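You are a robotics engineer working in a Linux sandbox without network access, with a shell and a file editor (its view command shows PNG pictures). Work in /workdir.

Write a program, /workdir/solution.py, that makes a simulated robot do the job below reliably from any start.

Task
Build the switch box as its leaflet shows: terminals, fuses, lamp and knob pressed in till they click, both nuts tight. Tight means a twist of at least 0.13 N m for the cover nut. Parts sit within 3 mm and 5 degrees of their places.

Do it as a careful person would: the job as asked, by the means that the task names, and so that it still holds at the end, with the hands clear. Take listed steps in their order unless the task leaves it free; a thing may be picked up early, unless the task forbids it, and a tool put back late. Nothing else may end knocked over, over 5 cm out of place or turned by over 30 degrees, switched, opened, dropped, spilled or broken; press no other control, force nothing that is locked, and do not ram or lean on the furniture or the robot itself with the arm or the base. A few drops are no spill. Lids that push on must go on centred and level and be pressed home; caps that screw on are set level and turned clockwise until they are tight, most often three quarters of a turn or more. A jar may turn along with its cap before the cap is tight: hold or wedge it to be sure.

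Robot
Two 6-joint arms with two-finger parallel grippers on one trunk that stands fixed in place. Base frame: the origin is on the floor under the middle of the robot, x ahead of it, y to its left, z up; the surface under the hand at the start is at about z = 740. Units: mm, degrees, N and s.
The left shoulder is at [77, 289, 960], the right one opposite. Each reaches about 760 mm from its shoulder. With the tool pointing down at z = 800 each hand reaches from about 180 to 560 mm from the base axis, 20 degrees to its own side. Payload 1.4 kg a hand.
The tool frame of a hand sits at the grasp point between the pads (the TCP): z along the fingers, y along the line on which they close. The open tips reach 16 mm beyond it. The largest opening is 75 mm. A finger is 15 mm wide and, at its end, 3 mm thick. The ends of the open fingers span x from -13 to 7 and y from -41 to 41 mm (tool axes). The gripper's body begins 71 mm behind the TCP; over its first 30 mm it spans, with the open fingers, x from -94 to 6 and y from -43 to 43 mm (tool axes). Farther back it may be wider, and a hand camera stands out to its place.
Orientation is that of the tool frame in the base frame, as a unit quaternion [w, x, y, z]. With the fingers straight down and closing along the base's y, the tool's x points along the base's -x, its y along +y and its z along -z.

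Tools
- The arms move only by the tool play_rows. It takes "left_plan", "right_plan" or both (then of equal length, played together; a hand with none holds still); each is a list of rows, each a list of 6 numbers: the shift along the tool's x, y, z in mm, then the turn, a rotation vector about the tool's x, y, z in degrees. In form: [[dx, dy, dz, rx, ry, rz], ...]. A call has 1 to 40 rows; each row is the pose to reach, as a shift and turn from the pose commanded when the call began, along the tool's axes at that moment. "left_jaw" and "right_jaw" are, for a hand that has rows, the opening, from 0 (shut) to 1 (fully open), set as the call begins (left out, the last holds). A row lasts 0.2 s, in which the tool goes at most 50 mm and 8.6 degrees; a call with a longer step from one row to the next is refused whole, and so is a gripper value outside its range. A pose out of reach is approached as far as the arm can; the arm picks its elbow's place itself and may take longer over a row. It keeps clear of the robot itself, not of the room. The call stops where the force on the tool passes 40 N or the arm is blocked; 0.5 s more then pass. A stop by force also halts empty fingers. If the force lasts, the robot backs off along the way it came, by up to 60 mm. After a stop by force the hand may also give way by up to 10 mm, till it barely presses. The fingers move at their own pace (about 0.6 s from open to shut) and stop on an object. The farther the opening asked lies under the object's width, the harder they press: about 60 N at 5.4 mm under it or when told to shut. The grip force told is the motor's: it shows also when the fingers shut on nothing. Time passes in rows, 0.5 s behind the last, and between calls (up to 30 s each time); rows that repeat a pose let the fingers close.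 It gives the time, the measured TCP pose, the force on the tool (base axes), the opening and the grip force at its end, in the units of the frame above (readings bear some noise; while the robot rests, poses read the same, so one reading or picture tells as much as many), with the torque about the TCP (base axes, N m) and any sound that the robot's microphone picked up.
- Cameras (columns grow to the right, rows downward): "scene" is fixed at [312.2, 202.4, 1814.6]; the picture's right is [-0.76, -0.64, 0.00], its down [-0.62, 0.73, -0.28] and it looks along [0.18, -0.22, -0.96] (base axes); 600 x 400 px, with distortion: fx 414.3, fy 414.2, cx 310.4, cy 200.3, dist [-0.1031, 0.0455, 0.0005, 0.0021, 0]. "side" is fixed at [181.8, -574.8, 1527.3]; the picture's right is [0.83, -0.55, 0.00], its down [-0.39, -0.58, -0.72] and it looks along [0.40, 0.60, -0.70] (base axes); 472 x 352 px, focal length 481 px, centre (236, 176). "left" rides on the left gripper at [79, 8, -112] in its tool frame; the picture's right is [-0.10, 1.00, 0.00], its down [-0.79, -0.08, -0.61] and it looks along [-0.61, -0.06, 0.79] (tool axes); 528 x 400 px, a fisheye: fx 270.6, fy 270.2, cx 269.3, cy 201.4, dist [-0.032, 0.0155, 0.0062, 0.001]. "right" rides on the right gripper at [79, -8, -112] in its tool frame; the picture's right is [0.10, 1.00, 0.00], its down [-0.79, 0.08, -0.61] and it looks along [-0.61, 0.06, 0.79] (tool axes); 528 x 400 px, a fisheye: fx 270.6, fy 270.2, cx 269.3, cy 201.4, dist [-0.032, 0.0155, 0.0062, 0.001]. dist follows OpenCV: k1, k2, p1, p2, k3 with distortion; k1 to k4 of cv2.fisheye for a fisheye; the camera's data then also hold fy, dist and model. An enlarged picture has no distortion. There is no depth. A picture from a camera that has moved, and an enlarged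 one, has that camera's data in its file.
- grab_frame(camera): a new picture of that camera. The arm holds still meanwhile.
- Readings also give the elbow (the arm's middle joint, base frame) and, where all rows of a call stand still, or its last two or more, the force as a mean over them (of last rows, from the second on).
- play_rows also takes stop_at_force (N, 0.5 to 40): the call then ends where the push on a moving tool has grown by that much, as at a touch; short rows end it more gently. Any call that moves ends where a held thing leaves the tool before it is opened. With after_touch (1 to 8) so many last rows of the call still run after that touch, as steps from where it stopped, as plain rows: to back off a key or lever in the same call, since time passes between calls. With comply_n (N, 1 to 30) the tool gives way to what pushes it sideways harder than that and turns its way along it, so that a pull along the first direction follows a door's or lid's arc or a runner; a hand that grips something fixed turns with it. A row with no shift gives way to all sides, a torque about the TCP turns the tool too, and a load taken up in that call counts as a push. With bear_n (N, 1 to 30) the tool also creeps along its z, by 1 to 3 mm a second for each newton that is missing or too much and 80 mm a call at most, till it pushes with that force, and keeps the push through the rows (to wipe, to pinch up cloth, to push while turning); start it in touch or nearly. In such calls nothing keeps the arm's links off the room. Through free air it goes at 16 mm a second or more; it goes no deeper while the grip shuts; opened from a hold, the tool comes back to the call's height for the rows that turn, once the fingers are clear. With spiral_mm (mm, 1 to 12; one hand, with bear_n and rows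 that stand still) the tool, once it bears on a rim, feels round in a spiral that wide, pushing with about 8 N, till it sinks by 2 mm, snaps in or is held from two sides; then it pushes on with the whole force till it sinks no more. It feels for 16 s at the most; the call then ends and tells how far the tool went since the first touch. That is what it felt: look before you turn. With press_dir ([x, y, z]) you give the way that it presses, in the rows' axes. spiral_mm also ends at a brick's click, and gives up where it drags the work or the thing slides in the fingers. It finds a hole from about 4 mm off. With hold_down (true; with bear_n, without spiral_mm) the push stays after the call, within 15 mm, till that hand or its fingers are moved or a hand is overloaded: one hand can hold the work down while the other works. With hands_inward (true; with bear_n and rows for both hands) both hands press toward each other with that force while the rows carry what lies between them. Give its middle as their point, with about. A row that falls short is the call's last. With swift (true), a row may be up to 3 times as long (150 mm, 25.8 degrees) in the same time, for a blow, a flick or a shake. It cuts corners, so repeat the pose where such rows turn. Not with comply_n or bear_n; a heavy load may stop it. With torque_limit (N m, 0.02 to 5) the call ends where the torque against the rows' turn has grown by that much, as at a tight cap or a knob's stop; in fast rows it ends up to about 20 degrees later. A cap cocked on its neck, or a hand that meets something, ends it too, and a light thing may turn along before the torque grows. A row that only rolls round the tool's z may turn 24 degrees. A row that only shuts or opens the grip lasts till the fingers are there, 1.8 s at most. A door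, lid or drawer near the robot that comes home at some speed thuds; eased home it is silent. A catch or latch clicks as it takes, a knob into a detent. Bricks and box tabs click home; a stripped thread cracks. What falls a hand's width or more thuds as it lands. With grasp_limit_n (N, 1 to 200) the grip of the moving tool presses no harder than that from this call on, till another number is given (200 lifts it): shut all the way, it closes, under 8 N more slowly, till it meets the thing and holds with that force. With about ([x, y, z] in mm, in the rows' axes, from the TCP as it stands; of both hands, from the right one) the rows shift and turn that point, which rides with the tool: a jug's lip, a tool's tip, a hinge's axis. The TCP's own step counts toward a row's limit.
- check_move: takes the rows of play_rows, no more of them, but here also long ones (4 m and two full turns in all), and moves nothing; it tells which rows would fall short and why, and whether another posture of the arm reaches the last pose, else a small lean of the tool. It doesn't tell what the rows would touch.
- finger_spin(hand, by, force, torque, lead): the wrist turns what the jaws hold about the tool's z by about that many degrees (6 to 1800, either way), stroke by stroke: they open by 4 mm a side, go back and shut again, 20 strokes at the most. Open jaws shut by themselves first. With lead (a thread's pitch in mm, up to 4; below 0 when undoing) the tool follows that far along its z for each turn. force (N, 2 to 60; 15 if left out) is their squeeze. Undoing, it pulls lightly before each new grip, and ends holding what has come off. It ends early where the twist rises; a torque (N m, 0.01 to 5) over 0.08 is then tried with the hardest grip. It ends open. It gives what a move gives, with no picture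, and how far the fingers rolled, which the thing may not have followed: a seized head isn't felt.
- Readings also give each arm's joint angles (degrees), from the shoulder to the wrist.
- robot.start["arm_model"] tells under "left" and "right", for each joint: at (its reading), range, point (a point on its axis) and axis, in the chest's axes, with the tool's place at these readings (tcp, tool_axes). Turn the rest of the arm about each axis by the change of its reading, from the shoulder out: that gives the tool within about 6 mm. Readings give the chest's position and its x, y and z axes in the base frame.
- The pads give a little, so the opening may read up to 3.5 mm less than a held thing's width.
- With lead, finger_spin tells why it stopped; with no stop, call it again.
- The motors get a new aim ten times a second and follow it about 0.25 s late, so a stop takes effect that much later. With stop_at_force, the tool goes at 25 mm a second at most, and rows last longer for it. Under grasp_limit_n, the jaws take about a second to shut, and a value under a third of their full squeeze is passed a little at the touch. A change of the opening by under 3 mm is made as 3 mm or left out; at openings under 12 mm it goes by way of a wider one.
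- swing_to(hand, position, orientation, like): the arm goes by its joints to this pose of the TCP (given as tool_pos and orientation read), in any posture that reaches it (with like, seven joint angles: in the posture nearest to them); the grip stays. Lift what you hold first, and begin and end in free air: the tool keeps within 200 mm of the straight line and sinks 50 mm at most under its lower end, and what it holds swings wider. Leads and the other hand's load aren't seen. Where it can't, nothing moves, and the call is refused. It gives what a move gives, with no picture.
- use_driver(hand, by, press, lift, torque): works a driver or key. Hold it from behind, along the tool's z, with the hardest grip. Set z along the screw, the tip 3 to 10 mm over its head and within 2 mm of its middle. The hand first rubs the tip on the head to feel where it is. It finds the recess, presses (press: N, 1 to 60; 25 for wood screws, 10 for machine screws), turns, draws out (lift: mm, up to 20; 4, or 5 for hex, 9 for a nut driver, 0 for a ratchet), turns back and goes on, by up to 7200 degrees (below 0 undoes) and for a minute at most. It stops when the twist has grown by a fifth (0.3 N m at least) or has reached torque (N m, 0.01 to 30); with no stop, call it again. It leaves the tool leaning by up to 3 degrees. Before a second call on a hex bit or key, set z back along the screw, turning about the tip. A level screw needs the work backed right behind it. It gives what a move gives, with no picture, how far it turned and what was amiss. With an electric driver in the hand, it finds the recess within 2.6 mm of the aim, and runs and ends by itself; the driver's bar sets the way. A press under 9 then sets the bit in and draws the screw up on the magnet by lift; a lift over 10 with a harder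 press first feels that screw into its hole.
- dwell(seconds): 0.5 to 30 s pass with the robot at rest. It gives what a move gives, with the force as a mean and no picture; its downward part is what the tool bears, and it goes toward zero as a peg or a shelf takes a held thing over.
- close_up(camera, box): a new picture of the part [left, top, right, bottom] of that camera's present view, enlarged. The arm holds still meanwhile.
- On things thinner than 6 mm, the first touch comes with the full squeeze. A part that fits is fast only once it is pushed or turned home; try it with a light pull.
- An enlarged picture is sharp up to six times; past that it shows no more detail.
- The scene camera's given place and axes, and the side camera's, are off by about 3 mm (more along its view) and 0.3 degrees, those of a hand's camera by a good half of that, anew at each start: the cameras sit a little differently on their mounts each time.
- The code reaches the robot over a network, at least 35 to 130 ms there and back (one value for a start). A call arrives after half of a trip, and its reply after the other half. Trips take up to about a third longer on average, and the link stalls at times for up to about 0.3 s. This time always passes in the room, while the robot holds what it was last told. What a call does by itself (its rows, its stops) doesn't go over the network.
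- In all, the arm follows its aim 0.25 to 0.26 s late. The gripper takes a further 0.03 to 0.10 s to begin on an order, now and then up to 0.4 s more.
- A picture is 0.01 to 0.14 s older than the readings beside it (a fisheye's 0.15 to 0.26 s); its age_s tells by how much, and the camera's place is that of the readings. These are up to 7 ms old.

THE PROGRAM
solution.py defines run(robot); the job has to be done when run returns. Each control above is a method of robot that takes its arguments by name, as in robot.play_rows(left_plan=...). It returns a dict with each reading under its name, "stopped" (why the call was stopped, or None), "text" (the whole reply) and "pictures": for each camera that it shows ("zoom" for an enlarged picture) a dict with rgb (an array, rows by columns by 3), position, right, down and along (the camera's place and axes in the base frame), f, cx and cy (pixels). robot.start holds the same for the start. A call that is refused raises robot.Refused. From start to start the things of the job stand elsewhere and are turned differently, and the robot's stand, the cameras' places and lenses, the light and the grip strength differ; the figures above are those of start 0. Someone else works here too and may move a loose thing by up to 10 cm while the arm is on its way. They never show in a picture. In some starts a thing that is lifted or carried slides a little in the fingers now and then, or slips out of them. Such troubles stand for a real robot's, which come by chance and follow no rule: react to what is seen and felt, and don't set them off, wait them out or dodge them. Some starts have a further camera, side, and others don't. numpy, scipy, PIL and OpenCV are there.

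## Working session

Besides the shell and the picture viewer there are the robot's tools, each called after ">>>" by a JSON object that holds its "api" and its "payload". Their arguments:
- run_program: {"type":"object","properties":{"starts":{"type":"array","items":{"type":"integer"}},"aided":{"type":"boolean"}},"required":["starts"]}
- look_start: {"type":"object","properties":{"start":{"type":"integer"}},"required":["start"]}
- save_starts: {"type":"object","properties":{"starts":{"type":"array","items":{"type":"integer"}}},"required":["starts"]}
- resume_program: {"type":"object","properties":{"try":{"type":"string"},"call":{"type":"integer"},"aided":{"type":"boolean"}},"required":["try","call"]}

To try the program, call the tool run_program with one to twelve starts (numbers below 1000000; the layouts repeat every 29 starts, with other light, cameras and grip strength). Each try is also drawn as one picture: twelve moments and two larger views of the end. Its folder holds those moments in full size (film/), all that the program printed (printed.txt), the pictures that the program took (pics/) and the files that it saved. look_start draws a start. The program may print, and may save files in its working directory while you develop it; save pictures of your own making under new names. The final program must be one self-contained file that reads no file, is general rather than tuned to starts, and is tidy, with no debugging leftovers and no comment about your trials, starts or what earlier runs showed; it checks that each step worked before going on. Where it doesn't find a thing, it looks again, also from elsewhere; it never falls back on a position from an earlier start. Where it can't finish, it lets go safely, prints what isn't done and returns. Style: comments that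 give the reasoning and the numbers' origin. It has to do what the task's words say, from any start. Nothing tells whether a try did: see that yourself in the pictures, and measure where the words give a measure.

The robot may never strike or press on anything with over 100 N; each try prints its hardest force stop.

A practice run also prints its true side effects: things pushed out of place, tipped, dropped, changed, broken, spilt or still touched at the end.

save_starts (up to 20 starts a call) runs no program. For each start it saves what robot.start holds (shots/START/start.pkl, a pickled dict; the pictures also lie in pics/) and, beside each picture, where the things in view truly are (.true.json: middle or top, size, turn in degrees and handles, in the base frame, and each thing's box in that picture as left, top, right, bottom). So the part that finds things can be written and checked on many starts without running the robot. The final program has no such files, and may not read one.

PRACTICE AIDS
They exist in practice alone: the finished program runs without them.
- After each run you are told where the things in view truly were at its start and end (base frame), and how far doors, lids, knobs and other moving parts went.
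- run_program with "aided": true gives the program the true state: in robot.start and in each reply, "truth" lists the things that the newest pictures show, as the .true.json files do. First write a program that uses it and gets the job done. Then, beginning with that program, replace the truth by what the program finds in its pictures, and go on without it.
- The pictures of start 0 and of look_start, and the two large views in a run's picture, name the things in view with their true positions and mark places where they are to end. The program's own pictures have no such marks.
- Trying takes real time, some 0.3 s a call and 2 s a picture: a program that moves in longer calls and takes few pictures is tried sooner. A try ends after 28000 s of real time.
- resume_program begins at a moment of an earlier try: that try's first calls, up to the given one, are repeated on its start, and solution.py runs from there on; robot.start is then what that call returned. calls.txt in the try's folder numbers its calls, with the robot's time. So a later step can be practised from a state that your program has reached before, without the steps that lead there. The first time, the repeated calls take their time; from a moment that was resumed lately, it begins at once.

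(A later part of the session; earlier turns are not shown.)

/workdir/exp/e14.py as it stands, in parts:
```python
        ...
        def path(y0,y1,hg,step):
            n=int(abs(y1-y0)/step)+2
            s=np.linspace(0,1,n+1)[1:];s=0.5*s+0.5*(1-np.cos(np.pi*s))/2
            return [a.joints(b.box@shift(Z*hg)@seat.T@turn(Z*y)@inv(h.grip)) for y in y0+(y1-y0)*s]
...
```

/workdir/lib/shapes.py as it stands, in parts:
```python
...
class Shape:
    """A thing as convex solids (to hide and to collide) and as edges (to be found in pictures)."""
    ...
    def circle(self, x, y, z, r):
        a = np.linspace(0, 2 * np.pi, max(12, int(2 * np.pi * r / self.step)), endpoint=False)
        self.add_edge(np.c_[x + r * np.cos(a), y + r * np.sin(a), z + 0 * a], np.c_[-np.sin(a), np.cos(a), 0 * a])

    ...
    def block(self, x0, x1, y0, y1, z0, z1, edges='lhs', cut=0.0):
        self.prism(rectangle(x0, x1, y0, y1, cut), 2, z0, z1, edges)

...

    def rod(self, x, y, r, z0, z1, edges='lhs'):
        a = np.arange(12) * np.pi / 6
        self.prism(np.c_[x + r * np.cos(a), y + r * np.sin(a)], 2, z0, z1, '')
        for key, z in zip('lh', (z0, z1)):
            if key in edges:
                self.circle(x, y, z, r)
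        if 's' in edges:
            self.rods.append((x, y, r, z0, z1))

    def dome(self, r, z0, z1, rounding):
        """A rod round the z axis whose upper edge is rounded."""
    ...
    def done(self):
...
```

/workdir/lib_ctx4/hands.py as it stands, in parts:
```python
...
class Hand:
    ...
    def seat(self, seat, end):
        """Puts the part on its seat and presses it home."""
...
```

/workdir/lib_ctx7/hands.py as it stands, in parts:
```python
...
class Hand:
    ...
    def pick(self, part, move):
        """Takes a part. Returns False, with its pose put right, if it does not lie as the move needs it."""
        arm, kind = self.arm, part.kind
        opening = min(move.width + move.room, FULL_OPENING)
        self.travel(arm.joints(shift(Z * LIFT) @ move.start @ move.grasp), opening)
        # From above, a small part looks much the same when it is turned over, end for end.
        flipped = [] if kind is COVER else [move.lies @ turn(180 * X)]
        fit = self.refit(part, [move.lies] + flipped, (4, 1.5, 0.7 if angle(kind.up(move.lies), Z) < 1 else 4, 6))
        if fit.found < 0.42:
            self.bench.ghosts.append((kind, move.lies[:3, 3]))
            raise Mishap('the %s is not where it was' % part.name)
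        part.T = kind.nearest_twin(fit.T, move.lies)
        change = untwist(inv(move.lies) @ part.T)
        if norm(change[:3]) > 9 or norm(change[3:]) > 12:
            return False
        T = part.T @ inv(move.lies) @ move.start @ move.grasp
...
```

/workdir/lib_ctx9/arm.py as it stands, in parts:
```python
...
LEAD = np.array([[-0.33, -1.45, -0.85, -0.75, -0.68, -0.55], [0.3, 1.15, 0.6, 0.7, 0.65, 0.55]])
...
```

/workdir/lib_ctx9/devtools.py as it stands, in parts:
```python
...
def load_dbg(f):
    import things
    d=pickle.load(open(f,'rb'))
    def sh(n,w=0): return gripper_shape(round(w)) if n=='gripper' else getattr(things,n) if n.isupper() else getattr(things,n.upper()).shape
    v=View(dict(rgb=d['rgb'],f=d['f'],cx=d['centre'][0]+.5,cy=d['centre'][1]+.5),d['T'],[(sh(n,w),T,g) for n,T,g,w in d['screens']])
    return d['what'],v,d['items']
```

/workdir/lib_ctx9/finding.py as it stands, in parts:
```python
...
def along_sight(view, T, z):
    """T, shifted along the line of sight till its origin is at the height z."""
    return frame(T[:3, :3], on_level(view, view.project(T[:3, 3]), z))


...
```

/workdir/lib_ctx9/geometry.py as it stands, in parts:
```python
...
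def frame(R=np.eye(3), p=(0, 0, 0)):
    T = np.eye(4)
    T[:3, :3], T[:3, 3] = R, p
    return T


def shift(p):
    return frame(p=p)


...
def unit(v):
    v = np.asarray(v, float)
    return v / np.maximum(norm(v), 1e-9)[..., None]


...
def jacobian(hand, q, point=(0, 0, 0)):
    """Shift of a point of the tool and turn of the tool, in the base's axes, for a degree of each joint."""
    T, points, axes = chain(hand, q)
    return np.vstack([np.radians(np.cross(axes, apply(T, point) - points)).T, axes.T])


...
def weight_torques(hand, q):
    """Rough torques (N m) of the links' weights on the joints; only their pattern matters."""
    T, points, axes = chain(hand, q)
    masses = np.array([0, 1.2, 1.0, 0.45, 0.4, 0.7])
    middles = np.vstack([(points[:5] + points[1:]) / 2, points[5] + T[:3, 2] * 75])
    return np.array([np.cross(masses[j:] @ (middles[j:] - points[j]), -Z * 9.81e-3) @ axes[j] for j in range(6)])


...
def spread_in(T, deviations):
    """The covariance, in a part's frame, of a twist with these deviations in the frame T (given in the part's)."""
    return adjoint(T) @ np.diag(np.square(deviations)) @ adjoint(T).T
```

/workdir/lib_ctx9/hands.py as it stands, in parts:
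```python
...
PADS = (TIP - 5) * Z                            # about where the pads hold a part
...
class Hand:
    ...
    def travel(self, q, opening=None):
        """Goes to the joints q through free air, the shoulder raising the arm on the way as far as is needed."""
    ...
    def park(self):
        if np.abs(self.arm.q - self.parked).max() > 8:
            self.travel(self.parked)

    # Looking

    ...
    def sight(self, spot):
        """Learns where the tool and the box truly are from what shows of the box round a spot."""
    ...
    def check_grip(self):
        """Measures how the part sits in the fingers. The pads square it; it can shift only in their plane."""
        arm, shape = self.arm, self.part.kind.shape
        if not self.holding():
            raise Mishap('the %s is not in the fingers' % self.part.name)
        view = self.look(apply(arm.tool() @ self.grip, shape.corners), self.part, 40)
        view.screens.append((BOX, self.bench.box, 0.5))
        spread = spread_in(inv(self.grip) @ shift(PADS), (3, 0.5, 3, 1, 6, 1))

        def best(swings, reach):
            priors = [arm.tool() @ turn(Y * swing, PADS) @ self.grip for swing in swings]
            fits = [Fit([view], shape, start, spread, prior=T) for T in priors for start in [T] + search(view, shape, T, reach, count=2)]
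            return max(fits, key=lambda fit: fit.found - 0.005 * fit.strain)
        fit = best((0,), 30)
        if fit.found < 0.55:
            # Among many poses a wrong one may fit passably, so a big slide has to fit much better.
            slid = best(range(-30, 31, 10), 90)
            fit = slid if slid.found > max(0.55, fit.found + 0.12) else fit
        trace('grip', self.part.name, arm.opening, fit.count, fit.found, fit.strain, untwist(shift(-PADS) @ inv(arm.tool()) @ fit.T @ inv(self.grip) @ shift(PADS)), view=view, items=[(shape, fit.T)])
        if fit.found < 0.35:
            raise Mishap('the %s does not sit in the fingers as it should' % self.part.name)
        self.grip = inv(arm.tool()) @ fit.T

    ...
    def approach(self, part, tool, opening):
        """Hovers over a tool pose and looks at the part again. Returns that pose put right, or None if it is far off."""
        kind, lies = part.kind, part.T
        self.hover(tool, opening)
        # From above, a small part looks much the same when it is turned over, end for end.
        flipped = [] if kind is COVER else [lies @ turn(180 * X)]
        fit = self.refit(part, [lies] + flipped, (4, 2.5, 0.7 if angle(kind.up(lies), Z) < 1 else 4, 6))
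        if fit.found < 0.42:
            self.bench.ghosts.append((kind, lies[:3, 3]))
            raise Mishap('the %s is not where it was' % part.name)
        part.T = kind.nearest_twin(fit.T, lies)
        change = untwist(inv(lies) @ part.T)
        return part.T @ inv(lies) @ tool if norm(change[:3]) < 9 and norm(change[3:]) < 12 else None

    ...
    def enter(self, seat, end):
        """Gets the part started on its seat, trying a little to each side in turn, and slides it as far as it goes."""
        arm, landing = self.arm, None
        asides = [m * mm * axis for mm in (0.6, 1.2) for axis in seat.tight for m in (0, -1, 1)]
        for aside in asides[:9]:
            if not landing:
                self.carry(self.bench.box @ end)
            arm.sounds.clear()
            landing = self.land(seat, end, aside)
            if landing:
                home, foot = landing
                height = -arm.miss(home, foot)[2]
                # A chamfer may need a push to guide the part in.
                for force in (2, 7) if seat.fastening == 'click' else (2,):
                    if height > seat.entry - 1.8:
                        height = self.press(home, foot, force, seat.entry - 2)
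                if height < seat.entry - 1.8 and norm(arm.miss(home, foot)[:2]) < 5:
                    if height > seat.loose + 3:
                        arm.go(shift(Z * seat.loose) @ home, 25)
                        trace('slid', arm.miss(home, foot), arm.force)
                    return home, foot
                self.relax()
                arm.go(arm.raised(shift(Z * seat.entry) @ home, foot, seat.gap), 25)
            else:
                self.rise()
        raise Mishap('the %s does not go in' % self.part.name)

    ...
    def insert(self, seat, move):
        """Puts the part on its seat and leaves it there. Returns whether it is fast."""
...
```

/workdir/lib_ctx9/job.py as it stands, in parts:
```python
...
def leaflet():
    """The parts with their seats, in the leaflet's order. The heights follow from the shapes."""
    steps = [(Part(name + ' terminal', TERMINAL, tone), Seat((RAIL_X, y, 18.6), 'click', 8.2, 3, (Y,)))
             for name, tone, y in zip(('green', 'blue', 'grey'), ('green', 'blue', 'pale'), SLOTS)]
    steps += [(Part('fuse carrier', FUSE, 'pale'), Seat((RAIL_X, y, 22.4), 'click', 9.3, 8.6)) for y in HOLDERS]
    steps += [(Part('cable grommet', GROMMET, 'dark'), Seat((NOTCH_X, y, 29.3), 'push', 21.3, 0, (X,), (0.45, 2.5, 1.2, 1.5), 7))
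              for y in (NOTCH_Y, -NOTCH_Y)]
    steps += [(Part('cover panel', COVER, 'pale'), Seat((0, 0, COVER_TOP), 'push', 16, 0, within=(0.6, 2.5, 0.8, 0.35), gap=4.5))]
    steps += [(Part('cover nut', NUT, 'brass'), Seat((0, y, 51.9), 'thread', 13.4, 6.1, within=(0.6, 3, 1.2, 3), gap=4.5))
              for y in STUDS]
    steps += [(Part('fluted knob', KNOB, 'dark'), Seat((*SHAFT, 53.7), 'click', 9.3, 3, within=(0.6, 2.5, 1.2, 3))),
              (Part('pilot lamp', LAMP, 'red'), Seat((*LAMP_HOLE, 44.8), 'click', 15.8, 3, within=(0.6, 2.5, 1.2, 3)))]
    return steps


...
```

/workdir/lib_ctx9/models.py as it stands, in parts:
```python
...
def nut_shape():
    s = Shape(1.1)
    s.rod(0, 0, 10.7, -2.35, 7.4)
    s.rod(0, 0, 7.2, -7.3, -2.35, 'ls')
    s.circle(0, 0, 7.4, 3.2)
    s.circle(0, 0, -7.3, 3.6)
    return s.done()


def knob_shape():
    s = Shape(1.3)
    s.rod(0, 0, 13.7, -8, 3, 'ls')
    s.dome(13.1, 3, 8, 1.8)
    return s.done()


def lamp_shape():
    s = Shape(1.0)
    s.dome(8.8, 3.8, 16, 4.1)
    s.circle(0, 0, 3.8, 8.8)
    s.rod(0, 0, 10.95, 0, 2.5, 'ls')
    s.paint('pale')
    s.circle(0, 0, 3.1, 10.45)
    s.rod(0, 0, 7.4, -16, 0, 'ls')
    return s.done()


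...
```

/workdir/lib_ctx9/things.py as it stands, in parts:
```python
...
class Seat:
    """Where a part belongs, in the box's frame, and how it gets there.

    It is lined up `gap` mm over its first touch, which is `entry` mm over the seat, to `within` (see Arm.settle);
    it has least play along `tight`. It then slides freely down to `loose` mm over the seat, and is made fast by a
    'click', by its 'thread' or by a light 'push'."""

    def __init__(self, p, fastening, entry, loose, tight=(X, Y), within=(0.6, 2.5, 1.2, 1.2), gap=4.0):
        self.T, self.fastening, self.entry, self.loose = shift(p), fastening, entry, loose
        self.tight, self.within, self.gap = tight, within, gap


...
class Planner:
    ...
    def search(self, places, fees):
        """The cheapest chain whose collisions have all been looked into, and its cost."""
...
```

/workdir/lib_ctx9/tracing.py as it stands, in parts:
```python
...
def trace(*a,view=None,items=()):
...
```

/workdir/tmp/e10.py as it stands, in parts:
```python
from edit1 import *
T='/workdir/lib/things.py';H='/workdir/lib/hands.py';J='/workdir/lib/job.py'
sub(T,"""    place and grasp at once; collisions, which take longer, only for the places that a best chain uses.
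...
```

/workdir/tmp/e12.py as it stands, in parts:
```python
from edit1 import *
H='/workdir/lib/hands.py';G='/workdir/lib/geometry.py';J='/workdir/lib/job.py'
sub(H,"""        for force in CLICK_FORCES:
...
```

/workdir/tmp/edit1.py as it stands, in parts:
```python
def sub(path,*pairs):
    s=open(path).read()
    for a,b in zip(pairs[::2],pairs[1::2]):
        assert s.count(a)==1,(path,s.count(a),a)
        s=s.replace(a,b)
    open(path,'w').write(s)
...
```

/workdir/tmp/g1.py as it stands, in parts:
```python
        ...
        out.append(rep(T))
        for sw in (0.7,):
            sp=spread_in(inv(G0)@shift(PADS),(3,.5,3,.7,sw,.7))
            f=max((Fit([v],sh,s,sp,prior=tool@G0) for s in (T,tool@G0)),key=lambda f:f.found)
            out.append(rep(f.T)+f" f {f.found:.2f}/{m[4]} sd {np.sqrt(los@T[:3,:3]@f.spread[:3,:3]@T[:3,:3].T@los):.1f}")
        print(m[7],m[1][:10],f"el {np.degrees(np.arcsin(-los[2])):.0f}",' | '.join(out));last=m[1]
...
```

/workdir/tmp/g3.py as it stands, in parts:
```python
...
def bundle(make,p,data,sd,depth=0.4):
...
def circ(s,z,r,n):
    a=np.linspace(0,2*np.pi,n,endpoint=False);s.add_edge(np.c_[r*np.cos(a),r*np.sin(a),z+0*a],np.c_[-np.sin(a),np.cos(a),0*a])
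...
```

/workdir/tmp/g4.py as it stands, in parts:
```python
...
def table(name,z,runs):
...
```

```bash
cd /workdir; cat > tmp/l2.py <<'EOF'
import re,glob,sys,numpy as np
sys.path.insert(0,'/workdir/lib')
from arm import *
np.set_printoptions(precision=2,suppress=True,linewidth=220)
def load(run):
    L=open(glob.glob(f'/workdir/runs/{run}*')[0]+'/trace.txt').read().split('\n')
    last={};rows=[]
    for i,l in enumerate(L):
        m=re.search(r'\[(\d+) \d+s\]\s+play (\w) (\d+) \[(.*?)\] \[(.*?)\] \[(.*?)\] ([\d.]+)(.*)',l)
        if m:
            q=np.array(m[4].split(),float);ld=np.array(m[5].split(),float);h=m[2]
            nx=L[i+1]+L[min(i+2,len(L)-1)]
            kind='follow' if ' lead' in L[i+1] else 'settle' if 'settle' in L[i+1] else 'other'
            if kind=='follow' and (not L[i+1].rstrip().endswith(' 0') or 'stroke' in nx or 'back' in nx or 'slid' in nx or 'laid' in nx or 'tighten' in nx): kind='other'
            if h in last: rows.append(dict(n=int(m[1]),h=h,q=q,d=q-last[h][0],ld=ld,ld0=last[h][1],kind=kind,rows=int(m[3])))
            last[h]=q,ld
    return rows
if __name__=='__main__':
  rows=load(sys.argv[1])
  for h in 'lr':
    for j in range(6):
        R=[r for r in rows if r['h']==h and r['kind'] in('follow',) and abs(r['d'][j])>1.5]
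        y=np.array([r['ld'][j] for r in R]);s=np.sign([r['d'][j] for r in R])
        ok=np.abs(y-np.where(s>0,LEAD[1,j],LEAD[0,j]))<2.5
        y,s=y[ok],s[ok];R=[r for r,o in zip(R,ok) if o]
        Q=np.array([r['q'] for r in R]);hand={'l':'left','r':'right'}[h]
        W=np.array([weight_torques(hand,q)[j] for q in Q])
        A=np.c_[s>0,s<0];c=np.linalg.lstsq(A*1.,y,rcond=None)[0];r0=y-A@c
        near=np.abs(np.diff(Q,axis=0)).max(1)<15
        A2=np.c_[A,W-W.mean()];c2=np.linalg.lstsq(A2,y,rcond=None)[0];r2=y-A2@c2
        print(h,j,len(y),c,'sd',r0.std().round(2),'corr near',np.corrcoef(r0[1:][near],r0[:-1][near])[0,1].round(2),near.sum(),'w',c2[2].round(2),r2.std().round(2))
EOF
python3 tmp/l2.py 034; python3 - <<'EOF'
import sys;sys.path.insert(0,'/workdir/tmp')
from l2 import *
rows=load('034')
for r in rows:
    if r['h']=='r' and r['kind']!='other' and abs(r['d'][2])>.5 and (r['n']>1380 or r['n']<120): print(r['n'],r['kind'][0],r['q'].round(0),r['d'][1:4],r['ld'][1:4])
EOF
```

```text
l 0 31 [ 0.4  -0.27] sd 0.14 corr near nan 0 w 0.0 0.14
l 1 73 [ 1.26 -1.5 ] sd 0.51 corr near 0.46 29 w -0.11 0.42
l 2 58 [ 0.51 -0.76] sd 0.41 corr near 0.4 17 w 0.09 0.4
l 3 73 [ 0.39 -0.4 ] sd 0.37 corr near 0.37 30 w -0.14 0.37
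l 4 26 [ 0.44 -0.46] sd 0.18 corr near nan 0 w -0.97 0.13
l 5 33 [ 0.29 -0.42] sd 0.15 corr near nan 1 w 0.0 0.15
r 0 35 [ 0.22 -0.77] sd 0.24 corr near nan 0 w 0.0 0.24
r 1 83 [ 0.9  -1.36] sd 0.56 corr near 0.51 38 w 0.0 0.56
r 2 62 [ 0.7  -0.76] sd 0.68 corr near 0.69 23 w -0.18 0.67
r 3 76 [ 0.78 -0.47] sd 0.57 corr near 0.51 34 w 0.48 0.53
r 4 33 [ 0.64 -0.73] sd 0.37 corr near nan 0 w -1.53 0.31
r 5 36 [ 0.19 -0.84] sd 0.34 corr near nan 1 w 0.0 0.34
39 f [ 52.  38.  81.  34. -30. -46.] [-7.32 11.4  -0.93] [-1.5   0.69 -0.72]
41 f [23. 41. 75. 39. 33. 50.] [ 3.48 -5.6   4.85] [ 1.15 -0.8   0.5 ]
43 f [ 37.  24. 104.  11.   2.   2.] [-16.78  28.9  -28.01] [-1.28  0.6  -0.76]
45 f [ 45.  55.  50.  53. -20. -41.] [ 30.87 -54.39  41.68] [ 0.83  0.05 -0.01]
47 f [ 21.  22. 128. -13.   0.   2.] [-33.48  78.67 -66.  ] [-1.17  0.26 -0.52]
49 f [ 21.  30. 130. -23.   1.   3.] [  8.04   1.94 -10.08] [ 0.74  0.41 -0.63]
59 f [ 61.  48.  87.  47. -44.  91.] [-6.91 -1.01  8.1 ] [-1.8  -0.53  0.45]
61 f [-50. -15.  98.  80.  -0.  -0.] [-15.84   2.86   7.12] [-1.03  0.9   0.69]
88 f [ 31.  28. 110.  44.   2.  23.] [ 43.16  12.91 -35.65] [ 0.87  0.4  -0.43]
90 f [ 32.  32. 114.  36.   1.  24.] [ 3.88  3.64 -8.65] [ 0.95  0.47 -0.6 ]
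91 f [ 32.  34. 115.  31.   1.  24.] [ 2.78  1.04 -4.13] [ 0.98  0.19 -0.09]
100 f [ 38.  51.  68.  63.  -1. -65.] [-4.31 -4.28  9.02] [-1.69 -0.99  0.65]
102 f [ 60.  47.  87.  47. -34.  93.] [ 1.55  3.9  -3.18] [ 1.01  0.2  -0.11]
104 f [ 60.  52.  88.  42. -34.  93.] [ 5.3   0.64 -4.94] [ 0.88  0.31 -0.78]
114 f [41. 41. 97. -0. 39. 35.] [-7.2  -1.4   8.99] [-1.79 -0.83  0.6 ]
115 f [-50. -16.  99.  80.  -0.   0.] [-57.21   2.23  80.13] [-0.59 -0.9   0.86]
1383 s [ 57.  71.  42.  54. -34. 115.] [-0.79  1.83 -2.17] [ 0.66 -2.2   1.18]
1384 s [ 57.  70.  43.  53. -34. 116.] [-0.71  1.85 -1.86] [ 0.58 -2.21  2.01]
1385 s [ 57.  70.  45.  51. -36. 116.] [-0.07  1.43 -1.98] [ 1.51 -1.8   2.13]
1386 s [ 57.  68.  46.  50. -34. 117.] [-1.44  1.6  -0.38] [-0.82 -1.97  2.29]
1388 s [ 57.  68.  47.  49. -35. 117.] [-0.22  1.06 -1.64] [ 0.09 -1.42  1.79]
1397 s [ 56.  70.  39.  58. -29. 116.] [-1.62  1.89 -0.5 ] [-0.76 -2.25  1.93]
1398 s [ 56.  70.  40.  58. -29. 117.] [-0.3   0.99 -0.82] [ 0.17 -1.36  0.97]
1401 s [ 56.  70.  41.  57. -30. 117.] [-0.01  0.52 -0.57] [-0.12 -0.89  0.72]
1402 s [ 56.  69.  42.  56. -28. 117.] [-0.93  1.16 -0.83] [-1.09 -1.52  0.98]
1410 f [ -2.  41. 101.  42.  40. -84.] [-7.59 -2.68 10.31] [-2.18  0.89 -0.62]
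1411 f [-49. -15.  98.  79.  -0.  -0.] [-55.89  -3.69  37.71] [-1.26 -0.62  1.29]
1429 f [10. 39. 90. 57. 35. 99.] [ 3.71 -0.6  -1.21] [ 0.59 -0.33 -0.65]
1431 f [10. 43. 93. 50. 35. 99.] [ 4.16  2.6  -6.78] [ 0.38  1.4  -0.96]
1432 s [10. 43. 92. 52. 35. 99.] [ 0.01 -0.59  1.71] [-1.74  0.25 -0.27]
1433 f [10. 45. 94. 47. 35. 99.] [ 1.82  1.78 -4.93] [ 0.47  0.97 -0.5 ]
1434 s [10. 45. 93. 49. 35. 99.] [ 0.   -0.66  1.73] [-1.8   0.33 -0.3 ]
1522 f [10. 39. 89. 58. 35. 99.] [-5.6  -4.24 10.17] [-1.86 -0.48  0.16]
1524 f [-50. -15.  98.  79.  -0.  -0.] [-3.14  0.67  1.02] [-1.19  0.51  1.45]
1601 f [ 5. 53. 59. 58. 22. 62.] [ 68.3  -39.2  -21.21] [ 0.34  0.52 -1.19]
1603 f [ 5. 55. 64. 51. 22. 62.] [ 2.18  4.95 -7.2 ] [ 0.37  1.84 -1.05]
1605 f [ 5. 57. 65. 48. 22. 62.] [ 1.45  2.03 -3.6 ] [ 0.28  1.56 -0.93]
1606 s [ 5. 57. 63. 49. 22. 62.] [ 0.07 -2.23  1.39] [-0.21  0.52  0.27]
1609 f [ 5. 54. 54. 60. 22. 62.] [-2.41 -8.56 10.65] [-2.01  0.3   0.12]
1610 f [-50. -15.  98.  79.  -0.  -0.] [-69.49  44.26  18.75] [-1.36  0.68  1.52]
1627 f [  -4.   49.   75.   50.   24. -107.] [ 64.03 -22.51 -29.47] [ 0.32  0.07 -0.73]
1629 f [  -3.   52.   79.   43.   24. -107.] [ 2.88  3.53 -6.91] [ 0.76  1.12 -0.65]
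1630 s [  -3.   52.   78.   44.   24. -107.] [-0.02 -0.92  1.09] [-0.16  0.59  0.06]
1631 s [  -3.   53.   77.   45.   24. -107.] [ 1.1  -0.68  0.92] [0.27 0.36 0.21]
1632 f [  -3.   54.   80.   40.   24. -107.] [ 0.94  2.4  -4.68] [ 0.52  0.98 -0.46]
1633 s [  -4.   54.   79.   41.   25. -107.] [ 0.08 -0.61  0.86] [-0.26  0.32  0.08]
1634 s [  -4.   54.   78.   41.   25. -107.] [ 0.01 -0.69  0.5 ] [-0.19  0.4   0.36]
1646 s [ 25.  65.  47.  64.  28. -97.] [ 0.05 -0.58  0.3 ] [-1.99  0.31 -0.28]
1658 f [  26.   65.   46.   65.   25. -100.] [ 5.69 -4.89  1.91] [ 1.26 -1.64  1.23]
1663 f [ 26.  60.  49.  66.  26. -99.] [-6.2   3.25  1.25] [-1.64  0.    0.44]
1666 f [-49. -15.  98.  79.   0.  -0.] [-75.21  49.06  12.97] [-1.1   0.51  1.59]
numpy/lib/_function_base_impl.py:571: RuntimeWarning: Mean of empty slice.
  avg = a.mean(axis, **keepdims_kw)
numpy/_core/_methods.py:136: RuntimeWarning: invalid value encountered in divide
  ret = um.true_divide(
numpy/lib/_function_base_impl.py:3057: RuntimeWarning: Degrees of freedom <= 0 for slice
  c = cov(x, y, rowvar, dtype=dtype)
numpy/lib/_function_base_impl.py:2914: RuntimeWarning: divide by zero encountered in divide
  c *= np.true_divide(1, fact)
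numpy/lib/_function_base_impl.py:2914: RuntimeWarning: invalid value encountered in multiply
  c *= np.true_divide(1, fact)
```

```bash
cd /workdir; cat > tmp/l3.py <<'EOF'
import sys;sys.path.insert(0,'/workdir/tmp')
from l2 import *
rows=load(sys.argv[1])
L0=np.array([[-.33,-1.45,-.8,-.5,-.5,-.42],[.35,1.2,.6,.5,.5,.35]])
for h in 'lr':
    hand={'l':'left','r':'right'}[h]
    R=[r for r in rows if r['h']==h and r['kind']=='follow' and (np.abs(r['d'])>1.5).any()]
    print(h)
    for a in range(0,len(R),9):
        A=[];y=[]
        for r in R[a:a+9]:
            J=jacobian(hand,r['q']);p=fk(hand,r['q'])[:3,3]-[500,0,800]
            M=np.block([[np.eye(3),-np.radians(np.cross(np.eye(3),p))],[np.zeros((3,3)),np.eye(3)]])
            M[:3,3:]=np.radians(np.cross(np.eye(3),p)).T
            B=np.linalg.solve(J,M)
            for j in range(6):
                if abs(r['d'][j])>1.5:
                    w=[5,2.5,3,4,5,5][j];A.append(-B[j]*w);y.append((r['ld'][j]-L0[int(r['d'][j]>0),j])*w)
        A=np.array(A);y=np.array(y);w=np.ones(len(y))
        for _ in range(4):
            E=np.linalg.solve((A.T*w)@A+np.diag([.02]*3+[.3]*3),(A.T*w)@y);w=1/(1+((y-A@E)/2)**2)
        print(R[a]['n'],R[min(a+8,len(R)-1)]['n'],len(y),E,np.median(np.abs(y)).round(2),np.median(np.abs(y-A@E)).round(2))
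EOF
python3 tmp/l3.py 034; grep -n swing runs/034_start85/calls.txt | head -20; sed -n '1,3p;1385,1387p' runs/034_start85/calls.txt | cut -c1-400
```

```text
l
27 84 45 [-0.01  0.39  0.25  0.09 -0.06  0.03] 0.55 0.41
87 216 32 [ 0.76 -0.74  1.32 -0.19 -0.08 -0.01] 0.52 0.52
218 380 32 [-1.75 -0.47 -1.69 -0.04  0.23 -0.05] 0.59 0.48
383 446 27 [ 0.32 -0.13 -1.58  0.05  0.04  0.03] 0.52 0.41
447 520 34 [ 1.38 -0.34  0.22 -0.08  0.06  0.3 ] 1.07 0.87
523 716 28 [-0.32  0.41 -2.34  0.07  0.19 -0.05] 0.71 0.62
737 815 30 [-1.46  1.68 -1.36  0.19  0.24 -0.08] 0.99 0.5
826 1082 37 [-1.26 -1.31 -0.45  0.08  0.07 -0.1 ] 0.88 0.7
1083 1600 30 [-1.59 -1.11 -0.34  0.13  0.   -0.01] 0.53 0.56
r
39 61 42 [-0.16  0.11 -1.07 -0.09  0.12 -0.06] 0.56 0.46
88 115 32 [-0.46  0.05 -2.18  0.21  0.26 -0.15] 0.81 0.55
176 214 34 [-3.76  4.23 -0.89  0.32  0.07  0.89] 2.0 0.68
215 327 28 [-2.34  1.81 -0.46 -0.14 -0.19  0.67] 1.63 0.72
330 378 33 [-2.23  2.34 -0.26 -0.01 -0.09  0.71] 1.4 0.49
449 695 34 [-0.51  0.54 -1.34 -0.25 -0.29  0.58] 1.12 0.76
696 1224 32 [-1.26 -0.62 -3.6  -0.47 -0.27  0.75] 1.96 0.59
1347 1431 35 [ 0.53  0.33 -2.48 -0.65 -0.53  0.87] 2.4 0.6
1433 1627 35 [-0.15  0.21 -2.52 -0.49 -0.41  0.77] 1.82 0.47
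1629 1666 20 [-4.32  4.17 -4.   -0.22 -0.03  1.06] 1.0 0.76
1:1 1.9 s swing_to
2:2 3.5 s swing_to
174:174 338.3 s swing_to
596:596 1132.2 s swing_to
827:827 1528.3 s swing_to
1 1.9 s swing_to
2 3.5 s swing_to
3 3.5 s grab_frame
1385 2208.1 s play_rows
1386 2209.2 s play_rows
1387 2210.4 s play_rows
```

```bash
cd /workdir; grep -m1 -n 'was blocked' runs/034_start85/trace.txt | cut -c100-500; cat > tmp/g5.py <<'EOF'
import sys,re;sys.path.insert(0,'/workdir/lib');sys.path.insert(0,'/workdir/tmp')
from g4 import *
def lamp(rd,ro,zt,zd,rc,zc,r2,z2):
    s=Shape(1.0)
    s.rods.append((0,0,rd,3.8,11.9))
    outs=np.array([rot(Z*a)@X for a in np.arange(0,360,6)])
    s.soft+=[[o*(rd-ro)+Z*(zt-ro),np.cross(Z,o),o*ro,Z*ro] for o in outs]
    s.hulls.append(np.array([rot(Z*a)@(x,0,z) for x,z in ((rd,zd),(rd,zt-ro),(rd-.3*ro,zt-.3*ro),(rd-ro,zt)) for a in range(0,360,30)]))
    circ(s,zd,rd,55);s.rod(0,0,rc,zc,2.5,'');circ(s,zc,rc,68);circ(s,z2,r2,65);s.rod(0,0,7.4,-16,0,'')
    return s.done()
import finding
data=[]
for n,z,dep in ((305,768.6,1),(307,768.6,1),(313,796.8,.5),(315,796.8,.5)):
    w,v,items=load_dbg(f'/workdir/runs/034_start85/dbg/{n}.pkl');T=items[0][1]
    data.append((str(n),v,finding.along_sight(v,frame(p=T[:3,3]),z)))
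data+=table('lamp',768.6,['02','030','031','032']);print(len(data))
P=dict(rd=8.8,ro=4.1,zt=16,zd=3.8,rc=10.95,zc=0,r2=10.45,z2=3.1)
bundle(lamp,P,data,dict(rd=1,ro=.5,zt=.5,zd=.5,rc=1,zc=.01,r2=1,z2=.5),.7)
for k in range(4): bundle(lamp,P,data[k:k+1],dict(rd=1,rc=1,r2=1),.3)
EOF
python3 tmp/g5.py
```

```text
.25 -0.16] [-4.2  1.7  3. ] 39.10 stopped in row 4 (left hand): the arm was blocked; the commanded pose is now the measured one 
4
4 found 0.8 {'rd': (8.93, 0.03), 'ro': (4.16, 0.41), 'zt': (15.92, 0.29), 'zd': (4.22, 0.16), 'rc': (10.8, 0.06), 'zc': (-0.0, 0.01), 'r2': (10.48, 0.04), 'z2': (3.17, 0.17)}
mean shift [-0.07 -0.08 -0.03]
1 found 0.76 {'rd': (8.84, 0.05), 'rc': (10.95, 0.07), 'r2': (10.6, 0.08)}
mean shift [-0.02  0.03 -0.02]
1 found 0.71 {'rd': (8.94, 0.04), 'rc': (10.72, 0.06), 'r2': (10.62, 0.05)}
mean shift [-0.02 -0.08  0.  ]
1 found 0.88 {'rd': (8.9, 0.04), 'rc': (10.95, 1.0), 'r2': (10.42, 0.05)}
mean shift [-0.19  0.02 -0.02]
1 found 0.94 {'rd': (8.96, 0.1), 'rc': (10.95, 1.0), 'r2': (10.45, 0.09)}
mean shift [ 0.05 -0.08  0.01]
```

```bash
cd /workdir; python3 - <<'EOF'
import sys;sys.path.insert(0,'tmp')
from edit1 import *
sub('lib/shapes.py',"def rod(self, x, y, r, z0, z1, edges='lhs'):\n","def rod(self, x, y, r, z0, z1, edges='lhs', ribs=0.0):\n        \"\"\"A rod along z. Ribs stand out by so much, and make its outline wider.\"\"\"\n",
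"self.rods.append((x, y, r, z0, z1))","self.rods.append((x, y, r + ribs, z0, z1))")
sub('lib/models.py',"""    s.rod(0, 0, 10.7, -2.35, 7.4)
    s.rod(0, 0, 7.2, -7.3, -2.35, 'ls')
    s.circle(0, 0, 7.4, 3.2)
    s.circle(0, 0, -7.3, 3.6)
""","""    s.rod(0, 0, 10.72, -2.5, 7.5, ribs=0.18)
    s.rod(0, 0, 7.3, -7.5, -2.5, 'ls')
    s.circle(0, 0, 7.5, 3.15)
    s.circle(0, 0, -7.5, 3.6)
""","""    s.rod(0, 0, 13.7, -8, 3, 'ls')
    s.dome(13.1, 3, 8, 1.8)""","""    s.rod(0, 0, 13.72, -8, 3, 'ls', ribs=0.16)
    s.dome(13.1, 3, 7.9, 1.8)""","""    s.dome(8.8, 3.8, 16, 4.1)
    s.circle(0, 0, 3.8, 8.8)
    s.rod(0, 0, 10.95, 0, 2.5, 'ls')""","""    s.dome(8.92, 4.1, 16, 4.1)
    s.circle(0, 0, 4.1, 8.92)
    s.rod(0, 0, 10.9, 0, 2.5, 'ls')""","s.circle(0, 0, 3.1, 10.45)","s.circle(0, 0, 3.15, 10.48)")
sub('lib/job.py',"Seat((0, y, 51.9), 'thread', 13.4, 6.1,","Seat((0, y, 52.0), 'thread', 13.5, 6.1,")
sub('tmp/g1.py',"for sw in (0.7,):","for sw in (0.7,6):","f {f.found:.2f}/{m[4]}","f {f.found:.2f}")
EOF
python3 tmp/g1.py 034 knob nut lamp | cut -c1-170 | awk '/--- pick/{n=0} {n++} n<8' | awk '!(/--- pick/ && p){print} {p=/--- pick/}' | cut -c1-170
```

```text
--- pick
108 cover nut el 46 los  -0.3 dz   0.2 sw  0.3 | los   1.1 dz  -0.8 sw -0.1 f 0.48 sd 0.6 | los   1.1 dz  -0.8 sw -0.4 f 0.48 sd 0.6
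111 cover nut el 48 los  -0.3 dz   0.2 sw -0.1 | los   1.2 dz  -0.8 sw -0.3 f 0.47 sd 0.6 | los   1.3 dz  -0.9 sw -0.9 f 0.49 sd 0.6
      landed [0. 0. 0.] [ 1.98 -0.3  -8.6 ]
--- pick
121 cover nut el 23 los   0.4 dz  -0.7 sw  0.1 | los   2.5 dz  -1.5 sw -0.2 f 0.69 sd 0.6 | los   2.6 dz  -1.6 sw -0.3 f 0.70 sd 0.6
124 cover nut el 23 los  -0.7 dz  -0.3 sw -0.1 | los   1.8 dz  -1.2 sw -0.4 f 0.66 sd 0.6 | los   1.8 dz  -1.2 sw -0.6 f 0.67 sd 0.6
      landed [0. 0. 0.] [ -0.46   0.1  -14.53]
126 cover nut el 23 los  -0.5 dz  -0.4 sw  0.2 | los   2.1 dz  -1.3 sw -0.2 f 0.71 sd 0.6 | los   2.1 dz  -1.3 sw -0.3 f 0.72 sd 0.6
      landed [-0.6 -0.  -0. ] [ -0.01  -0.17 -14.35]
128 cover nut el 23 los  -0.8 dz  -0.2 sw  0.4 | los   1.8 dz  -1.1 sw -0.1 f 0.69 sd 0.6 | los   1.8 dz  -1.1 sw -0.1 f 0.69 sd 0.6
--- pick
143 cover nut el 26 los   0.7 dz  -0.8 sw -0.2 | los   3.0 dz  -1.7 sw -0.4 f 0.65 sd 0.6 | los   3.1 dz  -1.8 sw -0.6 f 0.66 sd 0.6
146 cover nut el 25 los   0.1 dz  -0.5 sw -0.1 | los   2.6 dz  -1.5 sw -0.4 f 0.68 sd 0.6 | los   2.7 dz  -1.5 sw -0.5 f 0.68 sd 0.6
      landed [0. 0. 0.] [  1.15  -0.12 -13.71]
--- pick
163 fluted kno el 29 los  -2.2 dz   1.6 sw  2.5 | los  -0.1 dz   0.8 sw  0.1 f 0.78 sd 0.7 | los  -0.4 dz   0.9 sw  0.4 f 0.78 sd 1.0
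166 fluted kno el 26 los  -2.0 dz   1.5 sw  2.5 | los   0.1 dz   0.6 sw  0.1 f 0.78 sd 0.7 | los  -0.2 dz   0.8 sw  0.4 f 0.78 sd 1.0
      landed [0. 0. 0.] [ -0.24   0.84 -10.42]
168 fluted kno el 26 los  -2.1 dz   1.5 sw  2.8 | los   0.2 dz   0.6 sw  0.2 f 0.73 sd 0.7 | los  -0.6 dz   0.9 sw  0.9 f 0.75 sd 1.0
      landed [-0.6 -0.  -0. ] [  0.73   0.5  -10.62]
170 fluted kno el 25 los  -2.1 dz   1.4 sw  3.2 | los   0.5 dz   0.4 sw  0.3 f 0.77 sd 0.7 | los  -0.5 dz   0.8 sw  1.1 f 0.78 sd 1.0
--- pick
185 fluted kno el 22 los  -2.5 dz   0.7 sw  1.1 | los  -1.2 dz   0.3 sw -0.3 f 0.81 sd 0.7 | los  -0.6 dz   0.1 sw -0.7 f 0.82 sd 1.0
188 fluted kno el 21 los  -2.9 dz   0.8 sw  1.4 | los  -0.9 dz   0.2 sw -0.3 f 0.80 sd 0.7 | los  -0.6 dz   0.1 sw -0.6 f 0.81 sd 1.0
189 fluted kno el 21 los  -2.9 dz   0.8 sw  1.4 | los  -0.9 dz   0.2 sw -0.3 f 0.84 sd 0.7 | los  -0.6 dz   0.1 sw -0.6 f 0.84 sd 1.0
192 fluted kno el 21 los  -3.2 dz   0.9 sw  1.7 | los  -0.9 dz   0.2 sw -0.2 f 0.83 sd 0.7 | los  -0.7 dz   0.1 sw -0.4 f 0.83 sd 1.0
      landed [-0.6 -0.  -0. ] [ -0.81  -0.6  -11.04]
194 fluted kno el 20 los  -3.6 dz   1.0 sw  1.9 | los  -0.7 dz   0.1 sw -0.1 f 0.83 sd 0.7 | los  -0.3 dz  -0.0 sw -0.4 f 0.83 sd 1.0
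--- pick
209 fluted kno el 15 los  -2.0 dz   0.2 sw  1.7 | los   0.4 dz  -0.3 sw  0.0 f 0.80 sd 0.7 | los   0.4 dz  -0.3 sw  0.0 f 0.80 sd 0.7
212 fluted kno el 13 los  -2.0 dz   0.1 sw  1.7 | los   0.4 dz  -0.4 sw  0.0 f 0.81 sd 0.6 | los   0.5 dz  -0.4 sw  0.0 f 0.82 sd 0.7
      landed [0. 0. 0.] [ -0.19   1.1  -10.35]
214 fluted kno el 12 los  -2.9 dz   0.3 sw  2.6 | los   0.8 dz  -0.4 sw  0.5 f 0.79 sd 0.7 | los   0.1 dz  -0.3 sw  0.9 f 0.79 sd 0.7
      landed [-0.6 -0.  -0. ] [  0.92   1.38 -10.24]
216 fluted kno el 11 los  -2.5 dz   0.1 sw  3.0 | los   1.1 dz  -0.5 sw  0.7 f 0.78 sd 0.7 | los   0.1 dz  -0.3 sw  1.3 f 0.81 sd 0.7
--- pick
233 fluted kno el 9 los  -3.5 dz   0.3 sw -1.4 | los  -0.4 dz  -0.8 sw  0.1 f 0.51 sd 0.9 | los  -1.3 dz  -0.6 sw  0.3 f 0.52 sd 1.1
236 fluted kno el 10 los  -2.4 dz  -0.5 sw  1.4 | los  -0.2 dz  -0.8 sw  0.2 f 0.88 sd 0.8 | los  -0.5 dz  -0.7 sw  0.3 f 0.88 sd 0.9
237 fluted kno el 7 los  -2.5 dz  -0.6 sw  1.5 | los  -0.2 dz  -0.8 sw  0.2 f 0.79 sd 0.8 | los  -0.5 dz  -0.7 sw  0.3 f 0.79 sd 0.9
240 fluted kno el 7 los  -3.2 dz  -0.5 sw  1.6 | los  -0.3 dz  -0.8 sw  0.1 f 0.55 sd 0.9 | los  -0.6 dz  -0.7 sw  0.3 f 0.57 sd 1.1
241 fluted kno el 7 los  -2.6 dz  -0.5 sw  1.5 | los  -0.3 dz  -0.7 sw  0.2 f 0.80 sd 0.8 | los  -0.7 dz  -0.7 sw  0.4 f 0.81 sd 0.9
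244 fluted kno el 7 los  -2.9 dz  -0.5 sw  1.6 | los  -0.4 dz  -0.8 sw  0.3 f 0.53 sd 1.0 | los  -0.9 dz  -0.7 sw  0.6 f 0.54 sd 1.2
--- pick
259 fluted kno el 80 los  -2.4 dz   2.6 sw  3.7 | los  -0.4 dz   0.5 sw  0.2 f 0.68 sd 0.6 | los  -0.5 dz   0.6 sw  1.4 f 0.71 sd 0.6
262 fluted kno el 84 los  -2.6 dz   2.7 sw  3.7 | los  -0.4 dz   0.5 sw  0.2 f 0.66 sd 0.6 | los  -0.6 dz   0.7 sw  1.4 f 0.71 sd 0.6
263 fluted kno el 83 los  -0.1 dz   0.4 sw  6.0 | los  -0.5 dz   0.6 sw  0.1 f 0.67 sd 0.6 | los  -0.7 dz   0.8 sw  1.5 f 0.70 sd 0.6
266 fluted kno el 86 los   0.3 dz  -0.1 sw  9.6 | los  -0.6 dz   0.7 sw  0.1 f 0.67 sd 0.6 | los  -0.6 dz   0.6 sw  1.4 f 0.71 sd 0.6
--- pick
269 fluted kno el 21 los  -1.7 dz   0.6 sw  0.8 | los  -1.0 dz   0.4 sw -0.3 f 0.77 sd 0.6 | los  -0.3 dz   0.1 sw -0.9 f 0.78 sd 0.8
272 fluted kno el 22 los  -2.6 dz   0.9 sw  1.5 | los  -0.8 dz   0.3 sw -0.3 f 0.78 sd 0.7 | los  -0.1 dz   0.1 sw -0.8 f 0.79 sd 0.8
      landed [0. 0. 0.] [ -0.02  -0.28 -11.13]
274 fluted kno el 21 los  -2.9 dz   1.0 sw  1.8 | los  -0.8 dz   0.3 sw -0.2 f 0.78 sd 0.7 | los  -0.3 dz   0.2 sw -0.5 f 0.78 sd 0.8
      landed [-0.6 -0.  -0. ] [ -0.22  -0.21 -10.47]
276 fluted kno el 21 los  -2.8 dz   1.0 sw  2.1 | los  -0.7 dz   0.3 sw -0.1 f 0.78 sd 0.7 | los  -0.4 dz   0.2 sw -0.4 f 0.78 sd 0.8
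--- pick
291 fluted kno el 29 los  -1.0 dz   0.4 sw  2.7 | los   0.5 dz  -0.3 sw  0.1 f 0.68 sd 0.5 | los   0.4 dz  -0.3 sw  0.3 f 0.68 sd 0.6
294 fluted kno el 27 los  -1.3 dz   0.4 sw  2.7 | los   0.4 dz  -0.2 sw  0.1 f 0.74 sd 0.5 | los   0.2 dz  -0.2 sw  0.3 f 0.74 sd 0.6
      landed [0. 0. 0.] [ -0.92   0.11 -10.24]
296 fluted kno el 26 los  -1.6 dz   0.5 sw  2.9 | los   0.4 dz  -0.3 sw  0.2 f 0.74 sd 0.5 | los   0.2 dz  -0.2 sw  0.5 f 0.75 sd 0.6
      landed [-0.6 -0.  -0. ] [ -0.15   0.03 -10.34]
298 fluted kno el 26 los  -1.4 dz   0.5 sw  3.3 | los   0.5 dz  -0.3 sw  0.3 f 0.73 sd 0.5 | los   0.2 dz  -0.2 sw  0.7 f 0.74 sd 0.6
--- pick
308 pilot lamp el 82 los  -0.5 dz   0.5 sw -1.7 | los  -0.2 dz   0.1 sw -0.2 f 0.58 sd 0.6 | los   0.6 dz  -0.6 sw -1.7 f 0.63 sd 0.6
311 pilot lamp el 84 los  -1.9 dz   1.8 sw -2.7 | los  -0.1 dz   0.1 sw -0.2 f 0.62 sd 0.6 | los   1.1 dz  -1.1 sw -1.9 f 0.60 sd 0.6
      landed [0. 0. 0.] [  0.06   0.36 -10.86]
```

```bash
cd /workdir; python3 - <<'EOF'
import sys;sys.path.insert(0,'tmp')
from edit1 import *
sub('lib/hands.py',
"""            self.travel(self.parked)
""","""            self.travel(self.parked)
        self.arm.aim_known = False      # when the robot stops the other arm, it resets this one's aim too
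""",
"""        spread = spread_in(inv(self.grip) @ shift(PADS), (3, 0.5, 3, 1, 6, 1))

        def best(swings, reach):
""","""
        def best(swings, doubt, reach):
            spread = spread_in(inv(self.grip) @ shift(PADS), (3, 0.5, 3, 1, doubt, 1))
""",
"""        fit = best((0,), 30)
""","""        # A round part's outline tells a swing badly from a shift.
        fit = best((0,), 1.5 if self.part.kind.round else 6, 30)
""","best(range(-30, 31, 10), 90)","best(range(-30, 31, 10), 6, 90)",
"(4, 2.5, 0.7 if","(4, 1.5, 0.7 if",
"""        asides = [m * mm * axis for mm in (0.6, 1.2) for axis in seat.tight for m in (0, -1, 1)]
""","""        # A picture errs most along the line of sight.
        ahead = unit((end - end @ inv(self.grip) @ arm.mount)[:3, 3] * [1, 1, 0])
        axes = seat.tight or (2 * ahead, np.cross(Z, ahead))
        asides = [m * mm * axis for mm in (0.6, 1.2) for axis in axes for m in (0, -1, 1)]
""")
sub('lib/things.py',"tight=(X, Y), within","tight=(), within","it has least play along `tight`.","if it has play only one way, it is `tight` across that.")
EOF
sed -n '/^class Seat/,/^class Bench/p' lib/things.py
```

```text
class Seat:
    """Where a part belongs, in the box's frame, and how it gets there.

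    It is lined up `gap` mm over its first touch, which is `entry` mm over the seat, to `within` (see Arm.settle);
    if it has play only one way, it is `tight` across that. It then slides freely down to `loose` mm over the seat, and is made fast by a
    'click', by its 'thread' or by a light 'push'."""

    def __init__(self, p, fastening, entry, loose, tight=(), within=(0.6, 2.5, 1.2, 1.2), gap=4.0):
        self.T, self.fastening, self.entry, self.loose = shift(p), fastening, entry, loose
        self.tight, self.within, self.gap = tight, within, gap


class Bench:
```

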